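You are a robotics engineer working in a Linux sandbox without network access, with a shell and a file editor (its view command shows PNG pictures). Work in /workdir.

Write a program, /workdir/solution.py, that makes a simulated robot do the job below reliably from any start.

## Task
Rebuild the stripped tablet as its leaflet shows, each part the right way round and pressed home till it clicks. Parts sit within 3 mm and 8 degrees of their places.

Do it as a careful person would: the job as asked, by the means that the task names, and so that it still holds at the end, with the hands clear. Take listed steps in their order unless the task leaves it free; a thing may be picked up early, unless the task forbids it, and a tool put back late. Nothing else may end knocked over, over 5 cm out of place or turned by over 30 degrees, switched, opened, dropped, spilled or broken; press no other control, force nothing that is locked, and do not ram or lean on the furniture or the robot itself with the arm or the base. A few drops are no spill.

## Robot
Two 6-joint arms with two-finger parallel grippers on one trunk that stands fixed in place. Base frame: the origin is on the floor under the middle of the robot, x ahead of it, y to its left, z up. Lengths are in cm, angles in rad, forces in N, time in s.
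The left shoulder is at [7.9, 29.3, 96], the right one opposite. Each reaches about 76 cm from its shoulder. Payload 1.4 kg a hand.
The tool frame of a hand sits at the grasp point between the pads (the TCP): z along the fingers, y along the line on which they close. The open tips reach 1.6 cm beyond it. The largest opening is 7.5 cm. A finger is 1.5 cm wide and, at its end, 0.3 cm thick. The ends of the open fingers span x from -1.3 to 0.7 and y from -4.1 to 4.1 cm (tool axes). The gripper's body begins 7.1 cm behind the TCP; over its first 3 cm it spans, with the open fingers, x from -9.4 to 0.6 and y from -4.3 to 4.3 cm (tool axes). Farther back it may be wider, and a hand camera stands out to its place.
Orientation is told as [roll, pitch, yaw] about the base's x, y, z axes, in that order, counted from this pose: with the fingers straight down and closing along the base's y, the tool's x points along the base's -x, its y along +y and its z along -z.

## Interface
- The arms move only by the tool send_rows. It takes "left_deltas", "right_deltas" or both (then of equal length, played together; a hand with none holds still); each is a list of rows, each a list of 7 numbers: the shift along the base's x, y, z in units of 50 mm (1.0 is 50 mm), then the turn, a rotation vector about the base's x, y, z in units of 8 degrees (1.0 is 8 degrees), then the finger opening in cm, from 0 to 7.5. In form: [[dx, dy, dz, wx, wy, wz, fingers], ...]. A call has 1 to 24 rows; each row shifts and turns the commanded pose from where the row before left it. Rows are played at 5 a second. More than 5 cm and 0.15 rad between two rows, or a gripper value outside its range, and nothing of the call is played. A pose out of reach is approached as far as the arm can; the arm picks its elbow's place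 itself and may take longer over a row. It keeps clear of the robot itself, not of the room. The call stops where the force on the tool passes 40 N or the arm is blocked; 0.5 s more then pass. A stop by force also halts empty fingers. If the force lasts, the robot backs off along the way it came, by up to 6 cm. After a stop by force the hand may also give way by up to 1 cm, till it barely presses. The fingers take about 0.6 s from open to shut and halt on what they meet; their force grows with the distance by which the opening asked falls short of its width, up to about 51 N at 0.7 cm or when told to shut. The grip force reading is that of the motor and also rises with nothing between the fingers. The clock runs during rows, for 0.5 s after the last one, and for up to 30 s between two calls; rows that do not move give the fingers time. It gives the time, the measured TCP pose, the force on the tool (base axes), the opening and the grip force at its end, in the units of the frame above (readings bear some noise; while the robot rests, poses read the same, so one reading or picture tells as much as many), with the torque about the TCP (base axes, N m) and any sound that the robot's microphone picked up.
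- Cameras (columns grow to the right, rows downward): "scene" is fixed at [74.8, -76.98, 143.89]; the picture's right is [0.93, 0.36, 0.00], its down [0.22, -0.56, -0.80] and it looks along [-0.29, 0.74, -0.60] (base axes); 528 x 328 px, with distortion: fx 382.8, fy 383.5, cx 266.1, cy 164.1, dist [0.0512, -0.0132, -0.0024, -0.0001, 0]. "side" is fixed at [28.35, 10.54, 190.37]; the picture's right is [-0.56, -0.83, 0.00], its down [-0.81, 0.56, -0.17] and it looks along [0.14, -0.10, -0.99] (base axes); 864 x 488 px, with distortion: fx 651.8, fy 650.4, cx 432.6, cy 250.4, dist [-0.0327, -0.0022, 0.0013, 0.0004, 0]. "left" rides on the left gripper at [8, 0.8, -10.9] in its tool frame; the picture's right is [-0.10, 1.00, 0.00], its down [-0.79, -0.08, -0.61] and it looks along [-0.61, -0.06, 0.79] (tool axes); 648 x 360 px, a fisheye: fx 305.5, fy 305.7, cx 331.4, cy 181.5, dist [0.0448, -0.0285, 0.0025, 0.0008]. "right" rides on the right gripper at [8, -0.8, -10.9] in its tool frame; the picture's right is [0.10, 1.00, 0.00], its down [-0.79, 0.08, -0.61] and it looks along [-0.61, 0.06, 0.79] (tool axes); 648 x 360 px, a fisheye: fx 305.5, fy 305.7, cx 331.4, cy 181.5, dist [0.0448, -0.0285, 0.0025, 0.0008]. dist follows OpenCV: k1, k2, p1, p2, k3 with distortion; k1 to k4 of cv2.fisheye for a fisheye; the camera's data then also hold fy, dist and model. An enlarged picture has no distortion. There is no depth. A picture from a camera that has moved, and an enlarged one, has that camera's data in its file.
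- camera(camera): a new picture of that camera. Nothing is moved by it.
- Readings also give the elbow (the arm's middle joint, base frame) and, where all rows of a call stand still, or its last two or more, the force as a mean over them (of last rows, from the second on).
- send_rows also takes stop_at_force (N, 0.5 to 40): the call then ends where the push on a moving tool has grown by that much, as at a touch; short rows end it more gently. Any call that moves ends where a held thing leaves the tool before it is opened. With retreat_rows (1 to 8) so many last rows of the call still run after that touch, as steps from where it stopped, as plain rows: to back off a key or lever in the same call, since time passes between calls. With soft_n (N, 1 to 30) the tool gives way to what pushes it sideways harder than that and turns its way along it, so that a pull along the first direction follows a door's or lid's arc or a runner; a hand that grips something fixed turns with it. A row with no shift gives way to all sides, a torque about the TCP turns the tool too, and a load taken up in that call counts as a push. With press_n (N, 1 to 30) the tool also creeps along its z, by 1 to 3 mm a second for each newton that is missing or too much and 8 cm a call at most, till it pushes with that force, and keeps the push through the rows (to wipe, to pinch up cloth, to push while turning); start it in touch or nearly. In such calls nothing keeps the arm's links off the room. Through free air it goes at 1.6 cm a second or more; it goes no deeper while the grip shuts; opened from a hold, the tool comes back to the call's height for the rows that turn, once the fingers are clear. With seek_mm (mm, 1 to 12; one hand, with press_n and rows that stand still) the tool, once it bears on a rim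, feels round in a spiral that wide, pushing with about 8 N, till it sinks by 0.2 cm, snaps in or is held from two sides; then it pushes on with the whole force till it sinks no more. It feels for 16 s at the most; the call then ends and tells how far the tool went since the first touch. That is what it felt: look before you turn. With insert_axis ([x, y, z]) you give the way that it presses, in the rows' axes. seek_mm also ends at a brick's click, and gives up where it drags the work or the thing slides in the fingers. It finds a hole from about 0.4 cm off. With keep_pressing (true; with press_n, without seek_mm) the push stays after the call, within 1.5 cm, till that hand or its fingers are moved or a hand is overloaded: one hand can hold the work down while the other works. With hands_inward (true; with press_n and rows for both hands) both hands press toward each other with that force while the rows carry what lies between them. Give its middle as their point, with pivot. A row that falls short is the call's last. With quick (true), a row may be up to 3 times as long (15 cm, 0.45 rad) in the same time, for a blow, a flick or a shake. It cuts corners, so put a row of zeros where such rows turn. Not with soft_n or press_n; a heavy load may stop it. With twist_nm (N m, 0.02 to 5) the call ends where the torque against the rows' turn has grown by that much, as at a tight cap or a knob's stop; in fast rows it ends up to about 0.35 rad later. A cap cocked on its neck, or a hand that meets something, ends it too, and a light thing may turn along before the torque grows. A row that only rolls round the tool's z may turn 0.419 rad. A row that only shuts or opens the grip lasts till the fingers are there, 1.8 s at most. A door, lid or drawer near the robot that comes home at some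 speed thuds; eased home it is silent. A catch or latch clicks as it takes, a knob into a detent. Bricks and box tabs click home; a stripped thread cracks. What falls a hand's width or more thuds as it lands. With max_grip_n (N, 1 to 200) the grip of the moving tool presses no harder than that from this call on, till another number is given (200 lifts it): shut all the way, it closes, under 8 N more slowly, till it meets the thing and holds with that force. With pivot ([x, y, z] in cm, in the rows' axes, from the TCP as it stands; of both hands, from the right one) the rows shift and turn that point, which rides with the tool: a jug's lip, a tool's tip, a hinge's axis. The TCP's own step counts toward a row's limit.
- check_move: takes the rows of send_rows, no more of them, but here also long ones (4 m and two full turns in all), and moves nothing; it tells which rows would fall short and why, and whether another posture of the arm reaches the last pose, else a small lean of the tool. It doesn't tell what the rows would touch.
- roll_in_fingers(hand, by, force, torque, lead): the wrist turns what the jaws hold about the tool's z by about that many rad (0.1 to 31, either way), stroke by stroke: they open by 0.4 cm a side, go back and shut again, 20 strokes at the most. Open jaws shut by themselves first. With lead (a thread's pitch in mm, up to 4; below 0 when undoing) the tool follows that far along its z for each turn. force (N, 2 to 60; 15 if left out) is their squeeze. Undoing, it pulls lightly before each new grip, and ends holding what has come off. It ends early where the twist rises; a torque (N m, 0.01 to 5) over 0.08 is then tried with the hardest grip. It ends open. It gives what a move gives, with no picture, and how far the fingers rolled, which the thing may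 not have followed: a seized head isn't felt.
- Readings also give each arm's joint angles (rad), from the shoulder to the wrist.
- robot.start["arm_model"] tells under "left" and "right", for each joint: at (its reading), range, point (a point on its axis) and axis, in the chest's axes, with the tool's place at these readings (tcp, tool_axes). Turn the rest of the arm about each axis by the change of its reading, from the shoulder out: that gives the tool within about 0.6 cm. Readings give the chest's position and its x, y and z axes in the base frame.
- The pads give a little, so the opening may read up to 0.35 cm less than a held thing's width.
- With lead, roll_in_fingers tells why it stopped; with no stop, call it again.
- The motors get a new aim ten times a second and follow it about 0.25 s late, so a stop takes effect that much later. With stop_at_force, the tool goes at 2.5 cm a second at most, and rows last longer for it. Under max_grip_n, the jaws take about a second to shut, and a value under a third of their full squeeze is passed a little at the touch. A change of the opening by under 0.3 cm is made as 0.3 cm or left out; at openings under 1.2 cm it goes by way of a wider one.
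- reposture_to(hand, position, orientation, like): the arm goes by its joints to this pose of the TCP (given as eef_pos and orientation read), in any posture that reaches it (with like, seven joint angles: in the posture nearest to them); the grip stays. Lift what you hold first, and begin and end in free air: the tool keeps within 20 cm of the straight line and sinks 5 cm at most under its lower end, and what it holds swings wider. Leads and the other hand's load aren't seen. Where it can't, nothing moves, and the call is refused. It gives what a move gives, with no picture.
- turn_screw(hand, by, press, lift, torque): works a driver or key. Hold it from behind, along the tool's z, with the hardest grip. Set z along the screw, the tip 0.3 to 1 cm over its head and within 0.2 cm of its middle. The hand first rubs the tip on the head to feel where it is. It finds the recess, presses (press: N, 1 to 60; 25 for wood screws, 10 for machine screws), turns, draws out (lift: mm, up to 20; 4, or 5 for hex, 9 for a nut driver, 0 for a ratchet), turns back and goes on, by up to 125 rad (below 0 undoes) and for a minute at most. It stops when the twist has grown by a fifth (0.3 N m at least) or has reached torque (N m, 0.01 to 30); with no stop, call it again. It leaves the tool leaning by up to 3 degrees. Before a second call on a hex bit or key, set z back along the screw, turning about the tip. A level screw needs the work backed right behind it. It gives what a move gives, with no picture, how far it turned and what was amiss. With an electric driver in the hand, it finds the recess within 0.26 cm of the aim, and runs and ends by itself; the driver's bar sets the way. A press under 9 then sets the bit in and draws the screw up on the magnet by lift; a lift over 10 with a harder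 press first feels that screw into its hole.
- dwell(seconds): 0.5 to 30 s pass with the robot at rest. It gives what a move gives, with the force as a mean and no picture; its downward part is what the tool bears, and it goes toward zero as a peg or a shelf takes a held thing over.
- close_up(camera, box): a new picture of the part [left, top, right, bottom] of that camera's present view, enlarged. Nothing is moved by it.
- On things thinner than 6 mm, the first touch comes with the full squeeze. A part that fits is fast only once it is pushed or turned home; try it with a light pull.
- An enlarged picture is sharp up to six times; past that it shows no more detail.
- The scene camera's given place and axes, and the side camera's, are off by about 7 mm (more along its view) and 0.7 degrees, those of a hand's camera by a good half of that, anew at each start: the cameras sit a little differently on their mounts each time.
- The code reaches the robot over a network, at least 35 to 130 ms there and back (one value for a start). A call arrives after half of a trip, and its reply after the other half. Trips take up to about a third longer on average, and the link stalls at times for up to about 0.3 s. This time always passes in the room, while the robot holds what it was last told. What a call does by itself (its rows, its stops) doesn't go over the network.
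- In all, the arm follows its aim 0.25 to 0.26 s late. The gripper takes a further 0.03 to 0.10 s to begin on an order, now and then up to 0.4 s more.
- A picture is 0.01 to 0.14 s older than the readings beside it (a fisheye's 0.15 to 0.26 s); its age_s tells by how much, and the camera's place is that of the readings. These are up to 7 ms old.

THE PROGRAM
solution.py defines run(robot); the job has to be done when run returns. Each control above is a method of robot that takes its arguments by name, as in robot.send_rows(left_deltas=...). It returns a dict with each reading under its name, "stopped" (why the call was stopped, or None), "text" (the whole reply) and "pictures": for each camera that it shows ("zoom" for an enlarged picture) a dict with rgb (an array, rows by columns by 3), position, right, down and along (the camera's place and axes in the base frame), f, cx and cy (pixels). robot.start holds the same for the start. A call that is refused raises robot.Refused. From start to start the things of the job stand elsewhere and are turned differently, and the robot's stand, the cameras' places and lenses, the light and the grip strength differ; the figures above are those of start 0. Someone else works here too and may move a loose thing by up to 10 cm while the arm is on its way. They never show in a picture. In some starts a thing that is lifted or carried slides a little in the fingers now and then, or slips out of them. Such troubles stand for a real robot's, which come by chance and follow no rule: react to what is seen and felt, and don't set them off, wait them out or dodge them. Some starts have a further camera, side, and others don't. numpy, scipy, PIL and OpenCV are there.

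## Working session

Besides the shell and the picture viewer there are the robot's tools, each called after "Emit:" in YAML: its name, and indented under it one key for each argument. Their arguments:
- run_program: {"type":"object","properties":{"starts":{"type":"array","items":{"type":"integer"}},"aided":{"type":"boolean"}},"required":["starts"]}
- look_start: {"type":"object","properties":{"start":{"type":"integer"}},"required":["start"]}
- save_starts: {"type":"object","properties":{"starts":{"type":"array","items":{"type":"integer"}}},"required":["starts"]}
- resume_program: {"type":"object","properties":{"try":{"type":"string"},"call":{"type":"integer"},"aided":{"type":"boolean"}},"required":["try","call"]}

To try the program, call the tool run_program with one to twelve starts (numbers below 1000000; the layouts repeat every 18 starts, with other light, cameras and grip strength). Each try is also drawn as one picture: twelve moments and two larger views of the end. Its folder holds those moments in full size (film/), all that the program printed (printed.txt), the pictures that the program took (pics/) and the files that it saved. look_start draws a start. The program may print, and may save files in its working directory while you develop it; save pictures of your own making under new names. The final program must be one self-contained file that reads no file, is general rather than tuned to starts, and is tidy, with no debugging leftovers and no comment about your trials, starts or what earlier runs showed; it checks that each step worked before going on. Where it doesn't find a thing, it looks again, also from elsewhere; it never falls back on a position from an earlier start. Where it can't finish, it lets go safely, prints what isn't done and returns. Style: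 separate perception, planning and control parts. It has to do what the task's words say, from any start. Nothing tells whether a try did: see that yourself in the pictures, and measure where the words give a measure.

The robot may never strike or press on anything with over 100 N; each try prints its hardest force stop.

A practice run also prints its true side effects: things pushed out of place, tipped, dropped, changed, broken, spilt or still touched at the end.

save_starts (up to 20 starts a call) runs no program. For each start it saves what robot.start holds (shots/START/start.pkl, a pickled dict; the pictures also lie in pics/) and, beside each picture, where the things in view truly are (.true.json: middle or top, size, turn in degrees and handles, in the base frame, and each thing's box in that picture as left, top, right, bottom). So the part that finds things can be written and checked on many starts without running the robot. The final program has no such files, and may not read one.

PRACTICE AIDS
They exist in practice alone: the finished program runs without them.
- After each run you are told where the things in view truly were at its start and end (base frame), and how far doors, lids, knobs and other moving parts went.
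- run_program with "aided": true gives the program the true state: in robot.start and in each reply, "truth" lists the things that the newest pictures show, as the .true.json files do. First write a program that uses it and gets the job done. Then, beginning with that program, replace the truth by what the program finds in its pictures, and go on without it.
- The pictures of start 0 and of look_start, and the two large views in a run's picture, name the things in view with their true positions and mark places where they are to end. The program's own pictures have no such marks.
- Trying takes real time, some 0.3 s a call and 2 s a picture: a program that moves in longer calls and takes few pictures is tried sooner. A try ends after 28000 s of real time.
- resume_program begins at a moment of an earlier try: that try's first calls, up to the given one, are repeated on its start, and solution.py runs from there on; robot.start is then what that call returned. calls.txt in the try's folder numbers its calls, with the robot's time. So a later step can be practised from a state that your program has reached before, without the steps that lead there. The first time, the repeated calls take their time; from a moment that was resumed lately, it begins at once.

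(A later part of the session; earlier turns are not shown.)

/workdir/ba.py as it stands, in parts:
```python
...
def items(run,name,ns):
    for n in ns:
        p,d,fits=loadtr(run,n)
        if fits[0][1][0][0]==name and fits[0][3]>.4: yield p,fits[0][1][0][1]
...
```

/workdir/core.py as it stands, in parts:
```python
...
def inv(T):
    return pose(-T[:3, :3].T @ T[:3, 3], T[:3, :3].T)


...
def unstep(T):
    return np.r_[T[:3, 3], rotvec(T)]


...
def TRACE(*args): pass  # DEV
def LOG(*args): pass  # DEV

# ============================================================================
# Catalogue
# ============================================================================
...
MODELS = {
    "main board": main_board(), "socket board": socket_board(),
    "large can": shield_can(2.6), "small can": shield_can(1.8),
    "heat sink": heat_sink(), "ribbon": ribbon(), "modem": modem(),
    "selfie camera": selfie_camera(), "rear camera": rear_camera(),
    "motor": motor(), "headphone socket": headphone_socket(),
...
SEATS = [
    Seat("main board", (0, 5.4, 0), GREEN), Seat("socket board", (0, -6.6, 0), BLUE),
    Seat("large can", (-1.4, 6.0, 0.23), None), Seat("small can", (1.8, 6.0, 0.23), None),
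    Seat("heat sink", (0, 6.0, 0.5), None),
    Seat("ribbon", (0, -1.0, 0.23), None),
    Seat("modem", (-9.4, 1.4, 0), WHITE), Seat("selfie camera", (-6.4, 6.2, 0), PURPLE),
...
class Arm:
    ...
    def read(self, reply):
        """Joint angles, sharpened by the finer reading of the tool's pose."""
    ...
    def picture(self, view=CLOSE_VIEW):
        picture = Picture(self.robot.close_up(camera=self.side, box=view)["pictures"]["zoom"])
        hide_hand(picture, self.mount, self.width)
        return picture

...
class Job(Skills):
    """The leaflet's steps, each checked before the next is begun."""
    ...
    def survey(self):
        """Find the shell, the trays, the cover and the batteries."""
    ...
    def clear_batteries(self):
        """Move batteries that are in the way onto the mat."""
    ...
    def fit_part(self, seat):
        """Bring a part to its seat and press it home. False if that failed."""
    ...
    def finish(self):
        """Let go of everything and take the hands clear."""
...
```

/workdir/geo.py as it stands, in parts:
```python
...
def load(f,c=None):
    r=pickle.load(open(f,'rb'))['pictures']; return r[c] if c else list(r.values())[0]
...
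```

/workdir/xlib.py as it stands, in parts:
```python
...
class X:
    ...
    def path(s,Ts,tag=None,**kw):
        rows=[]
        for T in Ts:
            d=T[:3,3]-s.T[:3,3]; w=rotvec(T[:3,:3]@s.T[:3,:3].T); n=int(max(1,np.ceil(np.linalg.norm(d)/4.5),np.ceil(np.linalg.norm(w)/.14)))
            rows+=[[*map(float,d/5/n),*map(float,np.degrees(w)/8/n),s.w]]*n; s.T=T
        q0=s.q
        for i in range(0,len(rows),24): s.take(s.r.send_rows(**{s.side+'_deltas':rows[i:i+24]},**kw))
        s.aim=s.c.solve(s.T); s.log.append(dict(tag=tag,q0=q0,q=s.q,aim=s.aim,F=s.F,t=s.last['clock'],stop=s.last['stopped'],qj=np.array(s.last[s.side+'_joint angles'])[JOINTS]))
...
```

```bash
cd /workdir; cat src/60_job.py; cat t11.py; cat show.py
```

```text
# ============================================================================
# Job
# ============================================================================

SETTLED = 0.11          # a part may be let go when no corner is farther off its seat than this
PRESSABLE = 0.14        # ... and pressed when none is farther off than this
ATTEMPTS = 10


class Job(Skills):
    """The leaflet's steps, each checked before the next is begun."""

    def __init__(self, robot):
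        super().__init__(robot)
        self.robot = robot
        self.cameras = [name for name in ("side", "scene") if name in robot.start["pictures"]]
        self.worker = None      # the hand that handled a part last

    # -- finding things

    def enlarged(self, camera, overview, centre, radius):
        """A fixed camera's close-up of a place on the mat; None if that is out of its view."""
        square = np.c_[rounded(*centre[:2], 2 * radius, 2 * radius), np.full(4, MAT_TOP + 0.5)]
        uv = np.clip(overview.project(apply(inv(overview.told), square)), 0, overview.shape[::-1])
        if np.ptp(uv, axis=0).min() < 20:
            return None
        view = np.r_[uv.min(0), uv.max(0)].round().astype(int).tolist()
        return Picture(self.robot.close_up(camera=camera, box=view)["pictures"]["zoom"])

    def locate(self, name, overviews):
        """The pose of the shell, a tray or the cover, from the fixed camera that shows it best."""
        group = [(MODELS[name], np.eye(4))]
        group += [(MODELS[kind], flat(x, y, PEDESTAL)) for kind, x, y in TRAYS.get(name, []) if kind != "battery"]
        height = MAT_TOP + {"shell": SHELL_FLOOR, "cover": 0}.get(name, TRAY_FLOOR)
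        yaws = np.radians(np.arange(-180, 180, 5) if name == "cover" else np.arange(-150, -29, 5))
        best, sigma = (0.0, None), (2, 2, 2, 0.03, 0.03, 0.1)
        for camera, overview in overviews.items():
            for _, T in search(overview, overview.told, group, np.array([50, 8, height]), 48, yaws, 2):
                picture = self.enlarged(camera, overview, T[:3, 3], group[0][0].radius + 3)
                for flip in (0, np.pi)[:1 + (name == "cover")] if picture else ():
                    result = fit(picture, group, inv(picture.told) @ T @ flat(0, 0, 0, flip), sigma, slack=1.5)
                    TRACE("locate " + name, None, picture, [(m, result.pose @ P) for m, P in group], [], result)  # DEV
                    best = max(best, (result.score, levelled(picture.told @ result.pose, height)), key=lambda b: b[0])
                if best[0] > 0.55:
                    return best[1]
        return best[1] if best[0] > 0.35 else None

    def overviews(self):
        return {name: Picture(self.robot.camera(camera=name)["pictures"][name]) for name in self.cameras}

    def survey(self):
        """Find the shell, the trays, the cover and the batteries."""
        for arm in self.arms:
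            arm.reposture(arm.tool)
            self.park(arm)
        overviews = self.overviews()
        for name in ("shell", *TRAYS, "cover"):
            T = self.locate(name, overviews)
            if T is None:
                raise Setback(f"the {name} was not found")
            if name == "cover":
                self.scene.add(name, self.shell, inv(self.shell.pose) @ T, False)
            else:
                self.scene.add_base(name, T)
        candidates = self.scan("battery", overviews)
        for arm in self.arms:
            self.calibrate(arm)
        for _ in range(2):
            battery = self.scene.add("battery", self.shell)
            battery.lost = True
            self.confirm(battery, candidates)

    def scan(self, kind, overviews):
        """Where the fixed cameras' close-ups show things of a kind, the likeliest first."""
        found = []
        for (camera, overview), x, y in itertools.product(overviews.items(), (-6, 14), (-42, -14, 14, 42)):
            centre = self.shell.pose[:3, 3] + (x, y, 0)
            picture = self.enlarged(camera, overview, centre, 20)
            found += self.scene.hunt(picture, picture.told, kind, centre, 16) if picture else []
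        distinct = []
        for _, T in sorted(found, key=lambda item: -item[0]):
            distinct += [T] if all(apart(T, U) > 4.5 for U in distinct) else []
        return distinct

    def calibrate(self, arm):
        """Find where the arm's camera sits relative to its fingertips, and the shell relative to both."""
        pictures, side = [], np.sign(arm.chain.points[0, 1])
        for x, y in ((-5, -4), (-8, -1), (-3, 0), (-6, 2), (0, -4), (-9, -4)):
            vantage = self.planner.vantage(apply(self.shell.pose, (x * side, y, 0)), self.shell, 22, [arm])
            self.go(arm, vantage[1], self.shell)
            pictures.append(arm.picture())
            mount = find_fingertips(pictures, arm.mount, arm.width) if len(pictures) > 2 else None
            if mount is not None:
                LOG("   mount", arm.side, mount[:3, 3] - arm.mount[:3, 3])  # DEV
                arm.mount = mount
                break
        if not self.scene.sight(arm, pictures[-1], self.shell, reach=7.0):
            if not self.look_at(self.shell.pose[:3, 3], self.shell, 32, WIDE_VIEW, arms=[arm])[2]:
                raise Setback("the shell does not show to the hand")

    def look_for(self, thing, place, distance, reach):
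        """Look for a lost thing round a place with a hand's camera."""
        anchor = self.scene.nearest_anchor(place)
        point = np.r_[place[:2, 3], MAT_TOP + 0.5]
        arm, picture, _ = self.look_at(point, anchor, distance, WIDE_VIEW if reach + thing.model.radius > 11 else CLOSE_VIEW)
        found = self.scene.hunt(picture, arm.camera(anchor), thing.kind, point, reach)
        return found[0] if found else (0.0, None), anchor

    def confirm(self, thing, candidates):
        """Take a close look at likely places of a lost thing, till one of them holds it."""
        while candidates:
            (quality, T), anchor = self.look_for(thing, candidates.pop(0), 20 + thing.model.radius, 5.0)
            if quality > 0.55:
                LOG("   found", thing.kind, "%.2f" % quality, T[:3, 3], "yaw %.0f tilt %.0f" % (np.degrees(yaw_of(T)), np.degrees(tilt_of(T))))  # DEV
                thing.rest(anchor, T, False)
                return True
        return False

    def find(self, thing):
        """Look for a lost thing where it was, then all round, then over the whole mat."""
        was = thing.pose
        places = [was] + [pose((x, y, 0)) @ was for x, y in ((0, 10), (0, -10), (-9, 0), (9, 0))]
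        places += [self.shell.pose @ flat(x, y) for x in (0, 18, -18, 36, -36) for y in (-8, 10)]
        for count, place in enumerate(places):
            if count == 5 and self.confirm(thing, self.scan(thing.kind, self.overviews())[:3]):
                return
            try:
                (_, T), _ = self.look_for(thing, place, 28, 12.0)
            except Setback:
                continue
            if T is not None and self.confirm(thing, [T]):
                return
        raise Setback(f"the {thing.kind} was not found")

    # -- the steps

    def carry(self, thing, goal, allowed, aside=False):
        """Take a thing one leg of its way to the goal."""
        held = thing.holder and Hold(0, thing.holder, Grip(0, inv(thing.local), thing.holder.width + 0.15), None, None)
        route = self.planner.route(thing, goal, held, aside)
        if route is None:
            return self.put_down(thing) if held else self.drag(thing)
        start, end, anchor, final = route
        LOG("   route", start.arm.side, "cost %.1f + %.1f" % (start.cost, end.cost), "pitch %.0f" % np.degrees(tilt_of(start.grip.hand @ pose(rot=DOWN))), "at", start.grip.hand[:3, 3], "w %.1f open %.1f" % (start.grip.width, end.opening), start.opening, "final" if final else unstep(inv(self.shell.pose) @ end.pose), "tilt %.2f" % tilt_of(end.pose))  # DEV
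        if final and thing.kind == "cover":
            self.post_watcher(next(arm for arm in self.arms if arm is not start.arm))
        if not held:
            self.pick(start, thing)
        self.worker = self.place(end, thing, anchor, allowed if final else 0.6)

    def post_watcher(self, eye):
        """Set one hand beside the shell to look on."""
        side = np.sign(eye.chain.points[0, 1])
        if self.watcher is not eye:
            self.watcher = None
            point = apply(self.shell.pose, (-8 * side, -1, 0))
            if not self.look_at(point, self.shell, 30, WIDE_VIEW, arms=[eye], heading=-1.2 * side)[2]:
                raise Setback("the shell does not show to the hand")
            self.watcher = eye

    def put_down(self, thing):
        """Lay a held thing down right where it is."""
        arm, anchor = thing.holder, thing.anchor
        T = arm.hand(anchor) @ thing.local
        T = lifted(T, self.scene.under(thing.model, T).max() - T[2, 3])
        arm.glide(arm.belief.joints(lifted(T, 0.5) @ inv(thing.local), anchor))
        arm.sink(0.9)
        self.release(arm, thing, arm.width + 1.2, T, False)
        arm.sink(-2.0)

    def in_the_way(self, thing):
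        """Whether a loose thing lies on the shell or on top of another part."""
        others = [t for t in self.scene.lying([thing]) if t.kind not in TRAYS and t.kind != "battery"]
        skip = [t for t in self.scene.things if t not in others or t.pose[2, 3] > thing.pose[2, 3] - 0.1 and t.kind != "shell"]
        return self.scene.under(thing.model, thing.pose, skip, 0.3).max() > MAT_TOP

    def persist(self, thing, action):
        """Repeat an action on a thing till it says that it is done, getting over setbacks."""
        for _ in range(ATTEMPTS):
            try:
                if thing.holder:
                    self.check_grip(thing.holder, thing)
                if thing.lost:
                    self.find(thing)
                if action():
                    return True
            except Setback as setback:
                LOG("   SETBACK", setback)  # DEV
                self.trouble = str(setback)
        return False

    def clear_batteries(self):
        """Move batteries that are in the way onto the mat."""
        goal = self.shell.pose @ flat(0, -1.2)
        for battery in [t for t in self.scene.things if t.kind == "battery"]:
            def clear():
                if battery.holder or self.in_the_way(battery):
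                    return self.carry(battery, goal, 0.6, aside=True)
                return True

            LOG("== clear battery", battery.pose[:3, 3])  # DEV
            self.persist(battery, clear)

    def fit_part(self, seat):
        """Bring a part to its seat and press it home. False if that failed."""
        home = self.shell.pose @ flat(*seat.at)
        spare = [t for t in self.scene.things if t.kind == seat.kind and not t.fixed]
        thing = min(spare, key=lambda t: apart(t.pose, home) + 100 * t.lost)
        slack = 1.6 if seat.kind in ("heat sink", "ribbon") else 1.0
        spots = list(HANDLING[seat.kind].spots)
        clicks, tried = sum(arm.clicks for arm in self.arms), []

        def step_on():
            if sum(arm.clicks for arm in self.arms) > clicks and not thing.holder and misfit(thing.model, thing.pose, home) < 0.3:
                return True
            if thing.holder or misfit(thing.model, thing.pose, home) > PRESSABLE * slack or len(tried) > len(spots):
                tried.clear()
                return self.carry(thing, lifted(home, PROUD), SETTLED * slack)
            if self.watcher:
                self.watcher, thing.firm = None, True
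            tried.append(spots[len(tried) % len(spots)])
            self.worker = self.press(thing, tried[-1], (12, 18, 24, 30, 36), self.worker)
            if sum(arm.clicks for arm in self.arms) == clicks and thing.kind != "cover":
                self.observe(self.worker, thing)

        LOG("== fit", seat.kind)  # DEV
        if not self.persist(thing, step_on):
            return False
        LOG("   DONE", seat.kind, REPORT(self, thing, home))  # DEV
        thing.rest(self.shell, home, True)
        thing.fixed = True
        return True

    def finish(self):
        """Let go of everything and take the hands clear."""
        for arm in self.arms:
            try:
                for thing in [t for t in self.scene.things if t.holder is arm]:
                    self.put_down(thing)
                if not arm.parked:
                    self.park(arm)
            except Setback as setback:
                print(f"The {arm.side} hand could not be taken clear: {setback}.")

    def run(self):
        left = list(SEATS)
        self.trouble = "it did not click home"
        try:
            self.survey()
            self.clear_batteries()
            left = SUBSET(self, left)  # DEV
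            while left and self.fit_part(left[0]):
                del left[0]
        except Setback as setback:
            self.trouble = str(setback)
        self.finish()
        if left:
            print(f"Not done ({self.trouble}): {', '.join(seat.kind for seat in left)}.")
        else:
            print("Done: every part has clicked home.")


def run(robot):
    Job(robot).run()
from t4 import *
import sys,core
class R: start=st
def world(s):
    J=Job(R); S=J.scene; T=truth(s)
    S.add_base('shell',levelled(L[s]['shell'],74.55))
    for name,key in (('large tray','main board'),('small tray','rear camera')):
        P=[P for k,P in T if k==key][0]; k,x,y=[t for t in TRAYS[name] if t[0]==key][0]
        S.add_base(name,levelled(P@flat(-x,-y),74.65))
    S.add('cover',J.shell,inv(J.shell.pose)@levelled(L[s]['cover'],74.2),False)
    for k,P in T:
        if k=='battery': S.add(k,J.shell,inv(J.shell.pose)@P,False)
    return J
if __name__=='__main__':
  for s in map(int,sys.argv[1:]):
    J=world(s); out=[]; t0=time.time()
    for seat in SEATS:
        c=[t for t in J.scene.things if t.kind==seat.kind and not t.fixed]
        if not c: continue
        t=c[0]; home=J.shell.pose@flat(*seat.at); txt=seat.kind[:2]+seat.kind.split()[-1][:2]+':'
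        for leg in range(4):
            r=J.planner.route(t,lifted(home,PROUD))
            if r is None:
                txt+='DRAG>'; t.local=inv(t.anchor.pose)@pose((-8,0,0))@t.pose; continue
            a,b,an,final=r; txt+='%s%.0f%s(%.0f)'%(a.arm.side[0],np.degrees(tilt_of(a.grip.hand@pose(rot=DOWN))),'t%.0f'%np.degrees(tilt_of(b.pose)) if tilt_of(b.pose)>.01 else '',a.cost+b.cost)
            t.rest(an,levelled(b.pose),True)
            if final: break
            txt+='>'
        t.rest(J.shell,home,True); t.fixed=True
        p=J.planner.poke(t,apply(home,(0,0,t.model.height(np.zeros((1,3)))[0])),36,a.arm)
        out.append(txt+('p%.0f'%np.degrees(tilt_of(p.hand@pose(rot=DOWN))) if p else 'NOPOKE'))
    print(s,J.shell.pose[:2,3].round(0),' '.join(out),'%.0fs'%(time.time()-t0),flush=True)
from vt import *
import sys
def loadtr(run,n):
    fh=open(f'{run}/tr/{n:04d}.pkl','rb'); d=pickle.load(fh); fits=[]
    while True:
        try: fits.append(pickle.load(fh))
        except EOFError: break
    T=d['told']; p=Picture(dict(rgb=cv2.imdecode(d['jpg'],1),f=d['f'][0],fy=d['f'][1],cx=d['c'][0],cy=d['c'][1],model=d['lens'],dist=d['dist'],position=T[:3,3],right=T[:3,0],down=T[:3,1],along=T[:3,2]))
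    if d['mount'] is not None: hide_hand(p,d['mount'],d['width'])
    return p,d,fits
B=lambda g:[(MODELS[k],T) for k,T in g]
def draw(run,n,crop=None,up=1,plain=False):
    p,d,fits=loadtr(run,n); im=cv2.resize(p.rgb.astype(np.uint8),None,fx=up,fy=up,interpolation=cv2.INTER_CUBIC)
    for tag,g,c,s in ([] if plain else fits):
        e=find_edges(p,B(g),B(c),1,4) if g else None
        if e is None: continue
        uv=p.project(e.points); hit=((abs(e.places-(uv*e.normals).sum(1)[:,None])<1.5)&(e.strength>0)).any(1)
        for (u,v),h in zip(((uv+.5)*up-.5).round().astype(int),hit): im[v:v+2-h,u:u+2-h]=((0,255,0) if tag=='sight' else (0,255,255)) if h else (255,0,255)
    if crop: im=im[crop[1]*up:crop[3]*up,crop[0]*up:crop[2]*up].copy()
    cv2.putText(im,f'#{n}',(3,14),0,.5,(255,255,0)); return im
if __name__=='__main__':
    run='runs/'+sys.argv[1]; mode=sys.argv[2]
    crop,up,cols,w={'f':(None,1,3,500),'F':(None,1,3,None),'c':((214,310,454,550),2,4,None),'m':((164,260,504,600),1,5,None)}[mode[0]]
    ims=[draw(run,int(n),crop,up,mode.endswith('p')) for n in sys.argv[3:]]
    mont(ims,min(cols,len(ims)),'v/a.png',w)
```

```bash
cd /workdir; cat solution.py | head -40; cat common.py | head -30; ls runs; ls runs/017_start10 | head; cat t4.py | head -30; python - <<'E'
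import json
print(open('/workdir/shots/10/pics/'+[f for f in __import__('os').listdir('/workdir/shots/10/pics') if 'true' in f][0]).read()[:900])
E
```

```text
import sys; sys.path.insert(0,'/workdir')
from common import *
def up(T,h): return flat(0,0,h)@T
def run(robot):
    robot=Spy(robot); S,arms,A=setup(robot); rng=np.random.default_rng(0)
    pic=Picture(robot.start['pictures']['side']); g=[(MODELS['cover'],np.eye(4))]
    T=search(pic,pic.told,g,np.array([55,40,74.2]),25,np.radians(np.arange(-180,180,6)),2)[0][1]; A['cover']=Anchor(T); S.add('cover',A['cover'])
    b=[t for t in robot.truth if 'battery' in t['name']][0]; A['battery']=Anchor(flat(*b['centre'][:2],74.2,np.radians(b['yaw']))); S.add('battery',A['battery'])
    def tour(side,name,spots,n,h):
        a=arms[side]; an=A[name]; first=True
        for xy in spots:
            got=0
            for yaw,pitch in zip(rng.permutation(np.arange(-100,101,20)),rng.permutation([-15,-5,0,5,10,15,20,25,30,33,35])):
                T=pose(apply(an.pose,(*xy,h)),turn((0,0,np.radians(yaw)))@turn((0,-np.radians(pitch),0))@DOWN)
                q,m=a.chain.inverse(T@inv(HAND))
                if m<2 or (T@a.mount)[0,3]<23 or abs(q[4]-1.57)>.7: continue
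                a.travel(a.belief.joints(up(T,3),an),84); S.sight(a,a.picture(),an,slack=1.)
                a.glide(a.belief.joints(T,an)); S.sight(a,a.picture(),an); got+=1
                if got==n: break
    park=lambda s,sg: arms[s].travel(arms[s].chain.solve(pose((30,35*sg,90),DOWN)),86)
    tour('right','shell',[(8,4),(8,-3),(0,5),(0,-5)],3,2); tour('right','large tray',[(x,y) for k,x,y in TRAYS['large tray'] if k!='battery'],3,3); park('right',-1)
    tour('left','shell',[(-8,4),(-8,-3),(-2,5)],3,2); tour('left','small tray',[(x,y) for k,x,y in TRAYS['small tray']][::2],4,3)
    tour('left','battery',[(0,0)],5,2.5); tour('left','cover',[(0,0),(0,0),(-7,4),(7,-4)],3,5.5)
from dev import *
def setup(robot,sides=('left','right'),cam='side'):
    S=Scene(); arms={s:Arm(robot,s) for s in('left','right')}
    if cam not in robot.start['pictures']: cam='scene'
    pic=Picture(robot.start['pictures'][cam]); A={}
    for name,c in (('shell',(45,5,74.55)),('large tray',(45,-20,74.6)),('small tray',(40,35,74.6))):
        g=[(MODELS[name],np.eye(4))]+[(MODELS[k],flat(x,y,PEDESTAL)) for k,x,y in TRAYS.get(name,[]) if k!='battery']
        T=search(pic,pic.told,g,np.array(c),28,np.radians(np.arange(-135,-44,5)),2)[0][1]
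        A[name]=Anchor(levelled(pic.told@fit(pic,g,inv(pic.told)@T,(2,2,.3,.01,.01,.1),slack=1.).pose,c[2])); S.add(name,A[name])
        for k,x,y in TRAYS.get(name,[]):
            if k!='battery': S.add(k,A[name],flat(x,y,PEDESTAL))
    sh=A['shell']
    for s in sides:
        sg=1 if s=='left' else -1
        a=arms[s]; a.reposture(a.tool); pics=[]
        for d in ((-3,4),(0,7),(2,3)):
            a.travel(a.belief.joints(pose(sh.pose[:3,3]+[d[0],d[1]*sg,7],DOWN),sh),86 if not pics else 0); pics.append(a.picture())
        m=find_fingertips(pics,a.mount,7.5); print(s,'mount',m[:3,3]-a.mount[:3,3]); a.mount=m
        S.sight(a,pics[-1],sh,slack=1.)
        if s!=sides[-1]: a.travel(a.chain.solve(pose((30,35*sg,90),DOWN)),88)
    return S,arms,A
002_start10
004_start10
005_start10
005_start3
006_start10
007_start10
007_start21
008_start10
009_start10
010_start10
011_start10
011_start28
012_start10
012_start28
013_start10
014_start3
015_start2
016_start2
017_start10
calls.txt
film
film.png
pics
printed.txt
solution.py
tr
from vt import *
import json
st=pickle.load(open('shots/0/start.pkl','rb'))
C={s:Chain(st,s) for s in ('left','right')}
if __name__=='__main__':
  for s,c in C.items():
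    for k in range(3):
        q=np.random.uniform([-1,0,.5,0,1,-2],[1,1,2,1,2,2]); print(np.abs(c.inverse(c.forward(q))[0]-q).max(),np.abs(c.solve(c.forward(q))-q).max())
L=pickle.load(open('layouts.pkl','rb'))
NAMES={'tablet main board':'main board','tablet socket board':'socket board','large shield can':'large can','small shield can':'small can','copper heat sink':'heat sink','tablet ribbon':'ribbon','vibration motor':'motor','tablet speaker':'speaker','tablet battery':'battery'}
def truth(s):
    import glob
    out={}
    for f in glob.glob(f'shots/{s}/pics/*.true.json'):
        for t in json.load(open(f))['things']: out[(NAMES.get(t['name'],t['name']),tuple(t['centre']))]=flat(*t['centre'][:2],t['foot_top_z'][0],np.radians(t['yaw']))
    return [(k[0],T) for k,T in out.items()]
def tool(P,k,beta,rho):
    return P@pose((0,0,1.6),turn((0,0,k*np.pi/2))@turn((np.radians(rho),0,0))@turn((0,-np.radians(beta),0))@DOWN)@np.eye(4)
def best(kind,poses,side):
    w,h=MODELS[kind].size[:2]
    if kind=='cover': w,h=2.5,9
    opts=[]
    for rho in (0,5,-5,10,-10,15,-15,20,-20,25,-25,30,-30):
      for beta in (0,10,-10,20,-20,30,35,40):
        for k in range(4):
            if (h if k%2==0 else w)>6.5: continue
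            if all(C[side].inverse(tool(P,k,beta,rho))[1]>.7 for P in poses): opts.append((abs(rho)*3+abs(beta),k,beta,rho))
      if opts and abs(rho)*3>min(opts)[0]: break
    return min(opts) if opts else None
if __name__=='__main__':
{"time_s": 0.0, "things": [{"name": "tablet main board", "centre": [34.0, -19.3, 75.6], "size": [9.2, 4.0, 0.3], "yaw": -82.0, "tilt": 0, "foot_top_z": [75.4, 75.7], "box": [494, 224, 540, 254]}, {"name": "tablet socket board", "centre": [35.4, -29.0, 75.7], "size": [4.4, 1.6, 0.6], "yaw": -82.0, "tilt": 0, "foot_top_z": [75.4, 76.0], "box": [549, 220, 571, 232]}, {"name": "large shield can", "centre": [27.1, -16.8, 75.5], "size": [2.6, 2.2, 0.3], "yaw": -82.0, "tilt": 0, "foot_top_z": [75.4, 75.7], "box": [504, 265, 518, 279]}, {"name": "small shield can", "centre": [27.8, -22.0, 75.5], "size": [1.8, 2.2, 0.3], "yaw": -82.0, "tilt": 0, "foot_top_z": [75.4, 75.7], "box": [529, 259, 540, 271]}, {"name": "copper heat sink", "centre": [28.8, -28.6, 75.5], "size": [5.6, 2.2, 0.3], "yaw": -82.0, "tilt": 0, "foot_top_z": [75.4, 75.7], "box": [550, 247, 578, 264]}, {"name": "tablet ribbon", "ce
```

```bash
cd /workdir; cat > build.py <<'E'
"""python build.py            -> core.py (with DEV lines)
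python build.py final      -> also solution.py (self-contained)
python build.py dev "k=v"  -> also solution.py stub calling dev.main(robot, k=v)"""
import glob,sys,re
src=''.join(open(f).read() for f in sorted(glob.glob('/workdir/src/*.py')))
open('/workdir/core.py','w').write(src.rstrip()+'\n')
if len(sys.argv)>1 and sys.argv[1]=='final':
    out='\n'.join(l for l in src.split('\n') if not l.endswith('# DEV'))
    out=re.sub(r'\n+(# =====+\n# \w)',r'\n\n\n\1',out).rstrip()+'\n'
    compile(out,'solution.py','exec'); open('/workdir/solution.py','w').write(out); print(len(out.split('\n')),'lines')
if len(sys.argv)>1 and sys.argv[1]=='dev':
    open('/workdir/solution.py','w').write("import sys; sys.path.insert(0,'/workdir')\nimport dev\ndef run(robot): dev.main(robot,%s)\n"%(sys.argv[2] if len(sys.argv)>2 else ''))
E
cat > dev.py <<'E'
import core,pickle,time,os,traceback,shutil
from core import *
np.set_printoptions(precision=3,suppress=True,linewidth=200)
N=[0]; SPY=[None]; T0=time.time()
NAMES={'tablet main board':'main board','tablet socket board':'socket board','large shield can':'large can','small shield can':'small can','copper heat sink':'heat sink','tablet ribbon':'ribbon','vibration motor':'motor','tablet speaker':'speaker','tablet battery':'battery'}
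def log(*a):
    s=SPY[0]
    with open('log.txt','a') as f: print('%4d %6.1f'%(s.n,s.clock) if s else '',*a,file=f)
def trace(tag,arm,picture,group,context,result):
    if not hasattr(picture,'n'):
        N[0]+=1; picture.n=N[0]
    key={id(m):k for k,m in MODELS.items()}
    os.makedirs('tr',exist_ok=True)
    f='tr/%04d.pkl'%picture.n
    if not os.path.exists(f):
        pickle.dump(dict(jpg=cv2.imencode('.jpg',picture.rgb.astype(np.uint8),[1,90,cv2.IMWRITE_JPEG_SAMPLING_FACTOR,cv2.IMWRITE_JPEG_SAMPLING_FACTOR_444])[1],f=picture.f,c=picture.c,lens=picture.lens,dist=picture.dist,told=picture.told,mount=arm.mount if arm else None,width=arm.width if arm else None,side=arm.side if arm else None,q=arm.q if arm else None),open(f,'wb'))
    pickle.dump((tag,[(key[id(m)],T) for m,T in group],[(key[id(m)],T) for m,T in context],result.score),open(f,'ab'))
    log('        #%d %s %.2f %d'%(picture.n,tag,result.score,result.count))
def report(job,thing,home):
    s=SPY[0]; txt=str(unstep(inv(home)@thing.pose))
    c=[t for t in s.truth or [] if NAMES.get(t['name'],t['name']).split()[-1] in thing.kind and np.hypot(*(np.array(t['centre'][:2])-home[:2,3]))<2]
    return txt+' '+' '.join('TRUE %s %s yaw %s tilt %s z %s'%(t['name'],t['centre'],t['yaw'],t['tilt'],t['foot_top_z']) for t in c)
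class Spy:
    """counts calls, keeps last truth"""
    def __init__(s,robot): s.r=robot; s.n=0; s.truth=robot.start.get('truth'); s.start=robot.start; s.Refused=robot.Refused; s.clock=0; s.pics=0; SPY[0]=s
    def __getattr__(s,name):
        f=getattr(s.r,name)
        def g(**k):
            s.n+=1; s.pics+=name in('close_up','camera')
            r=f(**k); s.truth=r.get('truth') or s.truth; s.clock=float(r['text'].split('clock:')[1].split()[0]) if 'clock:' in r['text'] else s.clock; s.last=r
            if r.get('stopped'): log('   STOPPED',name,r['stopped'])
            return r
        return g
class P(pickle.Pickler):
    def persistent_id(s,o):
        if isinstance(o,Spy): return 'spy'
        if isinstance(o,Model): return next(k for k,m in MODELS.items() if m is o)
class U(pickle.Unpickler):
    def persistent_load(s,k): return SPY[0] if k=='spy' else MODELS[k]
def checkpoint(job,name):
    os.makedirs('ck',exist_ok=True); s=SPY[0]
    with open('ck/%d.pkl'%s.n,'wb') as f: P(f).dump((job,s.n,N[0]))
    log('CHECKPOINT',s.n,name,'pics %d real %.0fs cpu %.0fs'%(s.pics,time.time()-T0,time.process_time()))
def main(robot,only=None,resume=None,noside=False,hook=None):
    """only: indexes of SEATS to do; resume: (run, call)"""
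    robot=Spy(robot); core.TRACE=trace; core.LOG=log; core.REPORT=report; core.CHECKPOINT=checkpoint
    shutil.copy('/workdir/core.py','core_used.txt')
    if noside: robot.start['pictures'].pop('side',None)
    try:
        if resume:
            job,robot.n,N[0]=U(open('/workdir/runs/%s/ck/%d.pkl'%resume,'rb')).load()
        else: job=Job(robot)
        if only is not None: job.left=[s for k,s in enumerate(SEATS) if k in only and s in job.left]
        if hook: exec(open('/workdir/'+hook).read(),dict(globals(),job=job,robot=robot))
        else: job.run()
    except Exception:
        log(traceback.format_exc()); print(traceback.format_exc()[-900:])
    print('calls %d pics %d clock %.0f real %.0f cpu %.0f'%(robot.n,robot.pics,robot.clock,time.time()-T0,time.process_time()))
E
python - <<'E'
import re
p='/workdir/src/00_head.py'; s=open(p).read()
s=s.replace("def LOG(*args): pass  # DEV\n","def LOG(*args): pass  # DEV\ndef REPORT(*args): pass  # DEV\ndef CHECKPOINT(*args): pass  # DEV\n"); open(p,'w').write(s)
p='/workdir/src/60_job.py'; s=open(p).read()
s=s.replace("""        self.worker = None      # the hand that handled a part last
""","""        self.worker = None      # the hand that handled a part last
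        self.left, self.trouble = list(SEATS), None
""")
s=s[:s.index("    def run(self):")]+'''    def run(self):
        try:
            if not self.scene.things:
                self.survey()
            CHECKPOINT(self, "surveyed")  # DEV
            self.clear_batteries()
            while self.left and self.fit_part(self.left[0]):
                del self.left[0]
        except Setback as setback:
            self.trouble = str(setback)
        self.finish()
        if self.left:
            print(f"Not done ({self.trouble}): {', '.join(seat.kind for seat in self.left)}.")
        else:
            print("Done: every part has clicked home.")


def run(robot):
    Job(robot).run()
'''
s=s.replace('''        LOG("== fit", seat.kind)  # DEV
''','''        CHECKPOINT(self, "== fit " + seat.kind)  # DEV
        self.trouble = "it did not click home"
''')
s=s.replace('''if t.kind == "battery"]:
            def clear''','''if t.kind == "battery" and not t.fixed]:
            def clear''')
open(p,'w').write(s)
E
python build.py dev "only=[0,1,2,3,4,5]"; cat solution.py; head -5 runs/017_start10/calls.txt; du -sh runs; df -h /workdir | tail -1
```

```text
import sys; sys.path.insert(0,'/workdir')
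import dev
def run(robot): dev.main(robot,only=[0,1,2,3,4,5])
1 1.6 s reposture_to
2 5.4 s send_rows
3 5.4 s close_up
4 6.8 s send_rows
5 6.9 s close_up
783M	runs
/dev/vda        252G  2.4G   79G   3% /
```

Emit:
run_program:
  starts: [10,3]
  aided: true

```text
start 10: the program ran to its end; ended at 529 s after 380 calls; force stops 0; side effects: none; picture: runs/018_start10/film.png
truly, at the start (base frame, cm): tablet main board middle [34.0, -19.3, 75.6], turned -82.0 degrees; tablet socket board middle [35.4, -29.0, 75.7], turned -82.0 degrees; large shield can middle [27.1, -16.8, 75.5], turned -82.0 degrees; small shield can middle [27.8, -22.0, 75.5], turned -82.0 degrees; copper heat sink middle [28.8, -28.6, 75.5], turned -82.0 degrees; tablet ribbon middle [46.3, -32.1, 75.6], turned -82.0 degrees; rear camera middle [23.2, 46.9, 75.8], turned -89.0 degrees; selfie camera middle [23.3, 42.7, 75.7], turned -89.0 degrees; modem middle [29.8, -35.4, 75.6], turned -82.0 degrees; headphone socket middle [23.3, 38.3, 75.7], turned -89.0 degrees; vibration motor middle [36.3, -34.8, 75.6], turned -82.0 degrees; antenna middle [23.4, 33.1, 75.7], turned -89.0 degrees; antenna middle [29.1, 34.8, 75.7], turned -89.0 degrees; tablet speaker middle [29.0, 45.2, 75.8], turned -89.0 degrees; tablet speaker middle [29.1, 40.2, 75.8], turned -89.0 degrees; tablet battery middle [54.2, 4.8, 74.5], turned -64.0 degrees
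truly, at the end (base frame, cm): tablet main board middle [44.1, 8.0, 74.7], turned -91.0 degrees; tablet socket board middle [32.1, 8.0, 74.8], turned -91.0 degrees; large shield can middle [44.7, 9.4, 75.0], turned -90.0 degrees; small shield can middle [44.6, 6.2, 75.0], turned -90.0 degrees; copper heat sink middle [44.7, 8.0, 75.3], turned 89.0 degrees; tablet ribbon middle [37.7, 8.0, 75.0], turned -91.0 degrees; rear camera middle [23.2, 46.9, 75.8], turned -89.0 degrees; selfie camera middle [23.3, 42.7, 75.7], turned -89.0 degrees; modem middle [32.9, -35.7, 75.6], turned -80.0 degrees; headphone socket middle [23.3, 38.3, 75.7], turned -89.0 degrees; vibration motor middle [39.4, -34.9, 75.6], turned -80.0 degrees; antenna middle [23.4, 33.1, 75.7], turned -89.0 degrees; antenna middle [29.1, 34.8, 75.7], turned -89.0 degrees; tablet speaker middle [29.0, 45.2, 75.8], turned -89.0 degrees; tablet speaker middle [29.1, 40.2, 75.8], turned -89.0 degrees; tablet battery middle [54.2, 4.8, 74.5], turned -64.0 degrees
Done: every part has clicked home.
calls 380 pics 150 clock 529 real 572 cpu 81

start 3: the program ran to its end; ended at 652 s after 444 calls; force stops 0; side effects: tb port is still touched; picture: runs/018_start3/film.png
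truly, at the start (base frame, cm): tablet main board middle [41.5, -26.3, 75.6], turned -87.0 degrees; tablet socket board middle [42.1, -36.1, 75.7], turned -87.0 degrees; large shield can middle [34.8, -23.3, 75.5], turned -87.0 degrees; small shield can middle [35.1, -28.5, 75.5], turned -87.0 degrees; copper heat sink middle [35.5, -35.2, 75.5], turned -87.0 degrees; tablet ribbon middle [52.7, -40.1, 75.6], turned -87.0 degrees; rear camera middle [36.6, 33.0, 75.8], turned -91.0 degrees; selfie camera middle [36.5, 28.8, 75.7], turned -91.0 degrees; modem middle [36.0, -42.1, 75.6], turned -87.0 degrees; headphone socket middle [36.4, 24.4, 75.7], turned -91.0 degrees; vibration motor middle [42.5, -42.0, 75.6], turned -87.0 degrees; antenna middle [36.3, 19.2, 75.7], turned -91.0 degrees; antenna middle [42.1, 20.6, 75.7], turned -91.0 degrees; tablet speaker middle [42.3, 31.0, 75.8], turned -91.0 degrees; tablet speaker middle [42.2, 26.0, 75.8], turned -91.0 degrees; tablet battery middle [41.1, -1.8, 75.0], turned 21.0 degrees
truly, at the end (base frame, cm): tablet main board middle [53.9, -2.0, 74.7], turned -90.0 degrees; tablet socket board middle [26.4, -49.1, 94.0], turned -131.0 degrees; large shield can middle [34.5, -24.7, 75.5], turned -84.0 degrees; small shield can middle [35.0, -29.9, 75.5], turned -84.0 degrees; copper heat sink middle [35.7, -36.6, 75.5], turned -84.0 degrees; tablet ribbon middle [53.2, -40.8, 75.6], turned -84.0 degrees; rear camera middle [36.6, 33.0, 75.8], turned -91.0 degrees; selfie camera middle [36.5, 28.8, 75.7], turned -91.0 degrees; modem middle [36.4, -43.4, 75.6], turned -84.0 degrees; headphone socket middle [36.4, 24.4, 75.7], turned -91.0 degrees; vibration motor middle [42.9, -43.1, 75.6], turned -84.0 degrees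; antenna middle [36.3, 19.2, 75.7], turned -91.0 degrees; antenna middle [42.1, 20.6, 75.7], turned -91.0 degrees; tablet speaker middle [42.3, 31.0, 75.8], turned -91.0 degrees; tablet speaker middle [42.2, 26.0, 75.8], turned -91.0 degrees; tablet battery middle [36.1, -1.8, 74.5], turned -1.0 degrees
Not done (the socket board is not in the fingers): socket board, large can, small can, heat sink, ribbon.
calls 444 pics 209 clock 652 real 708 cpu 187
```

```bash
cd /workdir; grep -v "^ *[0-9]* *[0-9.]* *#" runs/018_start10/log.txt | cut -c1-210 | head -150
```

```text
  32   54.7    mount left [ 0.327 -0.001 -0.534]
  39   69.0    mount right [-0.092 -0.036  0.148]
  41   72.3    found battery 0.88 [54.721  4.8   74.17 ] yaw -64 tilt 0
  43   76.6    found battery 0.92 [ 52.104 -21.087  74.81 ] yaw 112 tilt 9
  43   76.6 CHECKPOINT 43 surveyed pics 30 real 98s cpu 44s
  43   76.6 == clear battery [54.721  4.8   74.17 ]
  43   76.6 == clear battery [ 52.104 -21.087  74.81 ]
  43   76.6 CHECKPOINT 43 == fit main board pics 30 real 98s cpu 44s
  43   76.6    route right cost 0.6 + 0.2 pitch 20 at [ 0.25 -0.   -0.11] w 4.0 open 5.6 6.0 final tilt 0.00
  47   84.6       servo [ 0.241 -0.604  0.005 -0.01  -0.001] z -0.17 |e| 3.3
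  49   86.1       servo [-0.016  0.049 -0.015  0.012 -0.001] z -0.18 |e| 0.6
  51   87.8       servo [-0.017  0.034 -0.007 -0.013 -0.001] z -0.03 |e| 0.2
  54   90.9    closed w 3.90 tips at [ 0.236 -0.004 -0.185]
  60  101.1       servo [ 0.146 -0.345  0.002 -0.001 -0.003] z 0.16 |e| 7.6
  62  102.8       servo [-0.027 -0.146 -0.004  0.004  0.001] z -0.08 |e| 3.0
  64  104.4       servo [ 0.009 -0.075 -0.002  0.009 -0.003] z -0.07 |e| 1.6
  66  105.8       servo [-0.16   0.147 -0.01   0.017  0.003] z -0.01 |e| 4.4
  68  107.5       servo [ 0.057 -0.094 -0.     0.008 -0.002] z -0.07 |e| 2.2
  70  108.7       servo [-0.164  0.19  -0.01   0.019  0.004] z -0.01 |e| 5.1
  72  110.4       servo [-0.018  0.033 -0.004  0.014 -0.001] z -0.06 |e| 0.8
  74  112.3    landed [-0.107  0.129  0.329  0.01  -0.     0.002] gap 0.31
  76  113.9    landed [ 0.012 -0.033  0.055  0.005 -0.004 -0.001] gap 0.03
  80  117.4    lies [-0.026 -0.04   0.     0.     0.    -0.008]
  84  125.9       servo [ 0.676 -0.325 -0.005  0.003  0.009] z 0.30 |e| 2.5
  86  127.3       servo [-0.036 -0.125 -0.021  0.03   0.012] z 0.46 |e| 0.6
  89  132.5    pushed 12 lag 7.6 tip [-0.098 -0.167  0.124]
  90  134.4    pushed 18 lag 10.9 tip [-0.1   -0.142  0.112]
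  91  136.2    HEARD heard: snap
  91  136.2    pushed 24 lag 14.1 tip [-0.106 -0.133  0.005]
  93  139.3    DONE main board [-0.026 -0.04   0.11   0.     0.    -0.008] TRUE tablet main board [44.4, 8.1, 74.7] yaw -90.0 tilt 0 z [74.6, 74.9]
  93  139.3 CHECKPOINT 93 == fit socket board pics 48 real 172s cpu 49s
  93  139.3    route right cost 0.3 + 0.1 pitch 10 at [ 0.4  -0.   -0.11] w 1.6 open 3.2 3.6 final tilt 0.00
  97  146.8       servo [-0.351 -0.955 -0.004 -0.009 -0.01 ] z -0.11 |e| 5.1
  99  148.3       servo [-0.056  0.015 -0.     0.029 -0.006] z -0.08 |e| 0.6
 101  150.2       servo [0.095 0.212 0.008 0.004 0.005] z 0.11 |e| 0.9
 104  153.0    closed w 1.51 tips at [ 0.474 -0.003 -0.171]
 110  162.4       servo [ 0.153 -0.079  0.     0.002 -0.   ] z 0.09 |e| 3.5
 112  163.7       servo [-0.137  0.009 -0.012  0.002 -0.002] z -0.05 |e| 2.8
 114  164.9       servo [ 0.158 -0.145 -0.    -0.     0.   ] z -0.03 |e| 4.3
 116  166.5       servo [-0.018 -0.007 -0.007  0.005  0.001] z -0.02 |e| 0.4
 118  168.4    landed [ 0.006 -0.026  0.064 -0.003 -0.001 -0.001] gap 0.06
 122  171.8    lies [-0.015 -0.011  0.     0.     0.    -0.004]
 126  178.5       servo [ 0.023  0.162 -0.007  0.005  0.004] z -0.26 |e| 0.7
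 128  181.4    HEARD heard: snap
 130  184.4    DONE socket board [-0.015 -0.011  0.11   0.     0.    -0.004] TRUE tablet socket board [32.0, 8.0, 74.8] yaw -90.0 tilt 0 z [74.6, 75.1]
 130  184.4 CHECKPOINT 130 == fit large can pics 61 real 216s cpu 52s
 130  184.4    route left cost 0.4 + 0.2 pitch 20 at [-0.25  0.   -0.03] w 2.2 open 3.8 4.17 final tilt 0.00
 136  199.0       servo [0.318 0.173 0.001 0.002 0.003] z 0.31 |e| 1.8
 138  200.4       servo [ 0.24   0.142 -0.003 -0.     0.004] z -0.06 |e| 1.4
 140  202.1       servo [0.147 0.114 0.001 0.001 0.004] z -0.05 |e| 0.9
 142  203.9       servo [ 0.075  0.087 -0.009 -0.004  0.006] z 0.18 |e| 0.4
 144  205.3       servo [ 0.085  0.088 -0.01  -0.004  0.006] z 0.16 |e| 0.4
 146  206.8       servo [ 0.095  0.088 -0.01  -0.004  0.005] z 0.14 |e| 0.5
 148  208.2       servo [ 0.098  0.088 -0.01  -0.004  0.005] z 0.13 |e| 0.5
 150  209.6       servo [ 0.106  0.089 -0.011 -0.004  0.005] z 0.11 |e| 0.5
 153  212.5    closed w 2.10 tips at [-0.423  0.005 -0.113]
 159  221.0       servo [ 0.007  0.331  0.005 -0.006  0.005] z -0.08 |e| 6.7
 161  222.6       servo [-0.057 -0.03   0.008  0.009  0.001] z -0.08 |e| 1.3
 163  223.9       servo [-0.053 -0.036  0.008  0.01   0.   ] z -0.08 |e| 1.3
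 165  225.1       servo [0.011 0.065 0.004 0.005 0.002] z -0.09 |e| 1.3
 167  226.8    landed [-0.002 -0.037  0.039 -0.005 -0.001 -0.004] gap 0.03
 171  230.2    lies [ 0.036 -0.026  0.     0.     0.    -0.001]
 175  238.5       servo [ 0.561  0.002  0.008 -0.004  0.002] z -0.07 |e| 1.9
 177  240.4       servo [ 0.165  0.032  0.013  0.006 -0.005] z -0.23 |e| 0.6
 180  245.2    pushed 12 lag 4.5 tip [-0.048 -0.142  0.178]
 181  247.0    HEARD heard: snap
 181  247.0    pushed 18 lag 6.1 tip [-0.048 -0.108  0.048]
 183  250.0    DONE large can [ 0.036 -0.026  0.11   0.     0.    -0.001] TRUE large shield can [44.6, 9.5, 75.0] yaw -90.0 tilt 0 z [74.8, 75.1]
 183  250.0 CHECKPOINT 183 == fit small can pics 80 real 284s cpu 56s
 183  250.0    route right cost 0.6 + 0.1 pitch 20 at [ 0.25 -0.   -0.03] w 2.2 open 3.8 4.17 final tilt 0.00
 189  263.9       servo [-0.067 -0.831  0.002 -0.015 -0.014] z -0.34 |e| 4.2
 191  265.3       servo [-0.064 -0.697 -0.006  0.012 -0.012] z 0.17 |e| 3.5
 193  266.7       servo [-0.096 -0.06  -0.012  0.035 -0.   ] z 0.23 |e| 0.8
 195  268.5       servo [-0.098 -0.129  0.001 -0.013  0.   ] z -0.10 |e| 0.6
 198  271.3    closed w 2.10 tips at [ 0.149 -0.004 -0.131]
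 204  281.6       servo [ 0.28  -0.208 -0.006 -0.007  0.001] z -0.17 |e| 7.0
 206  283.2       servo [ 0.034 -0.065 -0.011 -0.004  0.   ] z -0.40 |e| 1.5
 208  284.8       servo [ 0.021 -0.053 -0.011 -0.003  0.002] z -0.35 |e| 1.2
 210  286.3       servo [ 0.018 -0.044 -0.01  -0.002  0.002] z -0.25 |e| 1.0
 212  287.7       servo [ 0.006 -0.038 -0.012 -0.001  0.002] z -0.22 |e| 0.8
 214  289.4    landed [ 0.014 -0.039  0.098 -0.004  0.01  -0.005] gap 0.09
 218  292.8    lies [-0.02  -0.039  0.     0.     0.     0.003]
 223  303.4       servo [0.091 0.366 0.002 0.013 0.002] z -0.21 |e| 1.4
 225  305.0       servo [-0.022  0.061 -0.006  0.014  0.005] z -0.58 |e| 0.3
 227  306.6       servo [-0.024  0.056 -0.007  0.014  0.005] z -0.55 |e| 0.3
 229  308.3       servo [-0.032  0.052 -0.014  0.023  0.006] z 0.01 |e| 0.4
 232  313.3    HEARD heard: snap
 232  313.3    pushed 12 lag 7.8 tip [ 0.264 -0.162 -0.217]
 234  316.3    DONE small can [-0.02  -0.039  0.11   0.     0.     0.003] TRUE small shield can [44.6, 6.2, 75.0] yaw -90.0 tilt 0 z [74.8, 75.1]
 234  316.3 CHECKPOINT 234 == fit heat sink pics 98 real 349s cpu 59s
 234  316.3    route right cost 0.8 + 0.7 pitch 20 at [ 0.25 -0.   -0.02] w 2.2 open 3.8 4.2 final tilt 0.00
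 239  326.7       servo [-0.366 -1.092 -0.001 -0.034 -0.003] z -0.41 |e| 5.8
 241  328.4       servo [-0.29  -0.967 -0.    -0.006 -0.006] z 0.10 |e| 5.1
 243  329.8       servo [-0.079 -0.261  0.001  0.021 -0.004] z 0.10 |e| 1.4
 245  331.4       servo [0.003 0.016 0.002 0.031 0.004] z 0.11 |e| 0.5
 247  333.2       servo [-8.438 17.946 -0.903  1.083 -2.862] z 0.65 |e| 84.6
 250  343.6       servo [-0.298 -0.561  0.003 -0.176 -0.273] z 1.17 |e| 4.4
 252  346.7       servo [ 0.292 -0.353 -0.012  0.008 -0.011] z 0.41 |e| 1.6
 254  348.4       servo [ 0.188 -0.547 -0.007  0.015 -0.   ] z 0.36 |e| 2.3
 256  350.1       servo [ 0.165 -0.546 -0.005  0.015  0.003] z 0.33 |e| 2.2
 258  351.6       servo [ 0.131 -0.561 -0.003  0.015  0.003] z 0.30 |e| 2.3
 261  358.8    closed w 0.85 tips at [0.39  0.584 0.095]
 261  358.8    SETBACK the heat sink is not in the fingers
 267  370.9    found heat sink 0.69 [ 30.03  -29.754  74.883] yaw 101 tilt 2
 267  370.9    route right cost 0.6 + 0.2 pitch 0 at [ 0.    0.5  -0.02] w 5.6 open 7.2 7.5 [ 0.    -1.2    0.02   0.     0.     2.356] tilt 0.00
 271  381.1       servo [ 0.792  0.01   0.008 -0.009 -0.001] z -0.00 |e| 4.0
 273  382.6       servo [ 0.152 -0.054  0.005  0.009  0.002] z -0.10 |e| 0.9
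 277  387.1    closed w 5.55 tips at [-0.156  0.696  0.381]
 284  398.2       servo [-0.102  0.617  0.086  0.099 -0.001] z -0.08 |e| 3.5
 286  399.9       servo [-0.027 -0.024 -0.004  0.017  0.008] z -0.04 |e| 0.4
 288  401.8    landed [-0.103  0.086 -0.11  -0.046 -0.014  0.   ] gap -0.20
 292  405.3    lies [-0.076  0.191  0.     0.     0.    -0.004]
 292  405.3    route left cost 0.2 + 0.2 pitch 10 at [-0.4   0.   -0.02] w 2.2 open 3.8 4.2 final tilt 0.00
 299  419.6       servo [ 0.078 -0.471  0.    -0.006  0.002] z -0.15 |e| 2.4
 301  421.7       servo [-0.01  -0.237  0.004  0.003  0.001] z -0.15 |e| 1.2
 305  426.1    closed w 2.13 tips at [-0.352  0.003 -0.062]
 311  437.4       servo [-0.01   0.203  0.02  -0.004  0.001] z 0.02 |e| 2.6
 313  438.6       servo [-0.133 -0.254  0.025  0.018 -0.002] z 0.02 |e| 3.7
 315  440.2       servo [ 0.069  0.075  0.017  0.008 -0.008] z 0.02 |e| 1.4
 317  441.9       servo [0.038 0.022 0.018 0.007 0.008] z 0.03 |e| 0.8
 319  443.7    landed [-0.034 -0.029  0.101 -0.007  0.007 -0.008] gap 0.07
 323  447.3    lies [ 0.028 -0.036  0.     0.     0.    -0.011]
 327  455.5       servo [ 0.455  0.162  0.004  0.005 -0.005] z 0.25 |e| 1.6
 329  457.6       servo [ 0.064  0.122  0.01   0.018 -0.001] z 0.20 |e| 0.5
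 332  462.5    pushed 12 lag 4.4 tip [ 0.097 -0.089  0.239]
 333  464.3    pushed 18 lag 6.3 tip [ 0.087 -0.095  0.229]
 334  466.1    HEARD heard: snap
 334  466.1    pushed 24 lag 8.0 tip [ 0.098 -0.061  0.125]
 336  469.1    DONE heat sink [ 0.028 -0.036  0.11   0.     0.    -0.011] TRUE copper heat sink [44.7, 8.0, 75.3] yaw 89.0 tilt 0 z [75.1, 75.4]
 336  469.1 CHECKPOINT 336 == fit ribbon pics 135 real 514s cpu 78s
 336  469.1    route right cost 0.0 + 0.1 pitch 10 at [-0.   -0.4   0.01] w 1.4 open 3.0 3.4 final tilt 0.00
 341  479.4       servo [ 0.483 -0.022 -0.003 -0.005  0.001] z -0.17 |e| 2.4
 343  481.5       servo [ 0.225  0.036 -0.004  0.005  0.001] z -0.18 |e| 1.1
 345  483.1       servo [ 0.257  0.018 -0.005 -0.011  0.002] z -0.12 |e| 0.7
 348  486.1    closed w 1.09 tips at [-0.04  -0.651 -0.115]
 354  495.6       servo [-0.036 -0.007 -0.013  0.021 -0.003] z 0.46 |e| 0.9
 356  497.3       servo [ 0.169  0.062 -0.005  0.005 -0.007] z -0.15 |e| 2.4
 358  498.6       servo [ 0.007 -0.065 -0.011  0.011  0.003] z -0.20 |e| 1.0
 360  500.2    landed [-0.027 -0.036  0.188 -0.003  0.003 -0.003] gap 0.17
 362  501.9    landed [-0.028 -0.03   0.162 -0.004  0.    -0.003] gap 0.14
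 364  503.6    landed [-0.031 -0.02   0.127 -0.006 -0.003 -0.003] gap 0.09
 368  507.0    lies [-0.048  0.067  0.     0.     0.    -0.005]
 372  514.3       servo [ 0.567  0.035  0.013 -0.007 -0.   ] z -0.29 |e| 2.7
 374  516.4       servo [ 0.233  0.001  0.002 -0.002 -0.002] z -0.34 |e| 1.1
 376  519.4    HEARD heard: snap
 378  522.4    DONE ribbon [-0.048  0.067  0.11   0.     0.    -0.005] TRUE tablet ribbon [37.7, 8.0, 75.0] yaw -91.0 tilt 0 z [74.8, 75.2]
```

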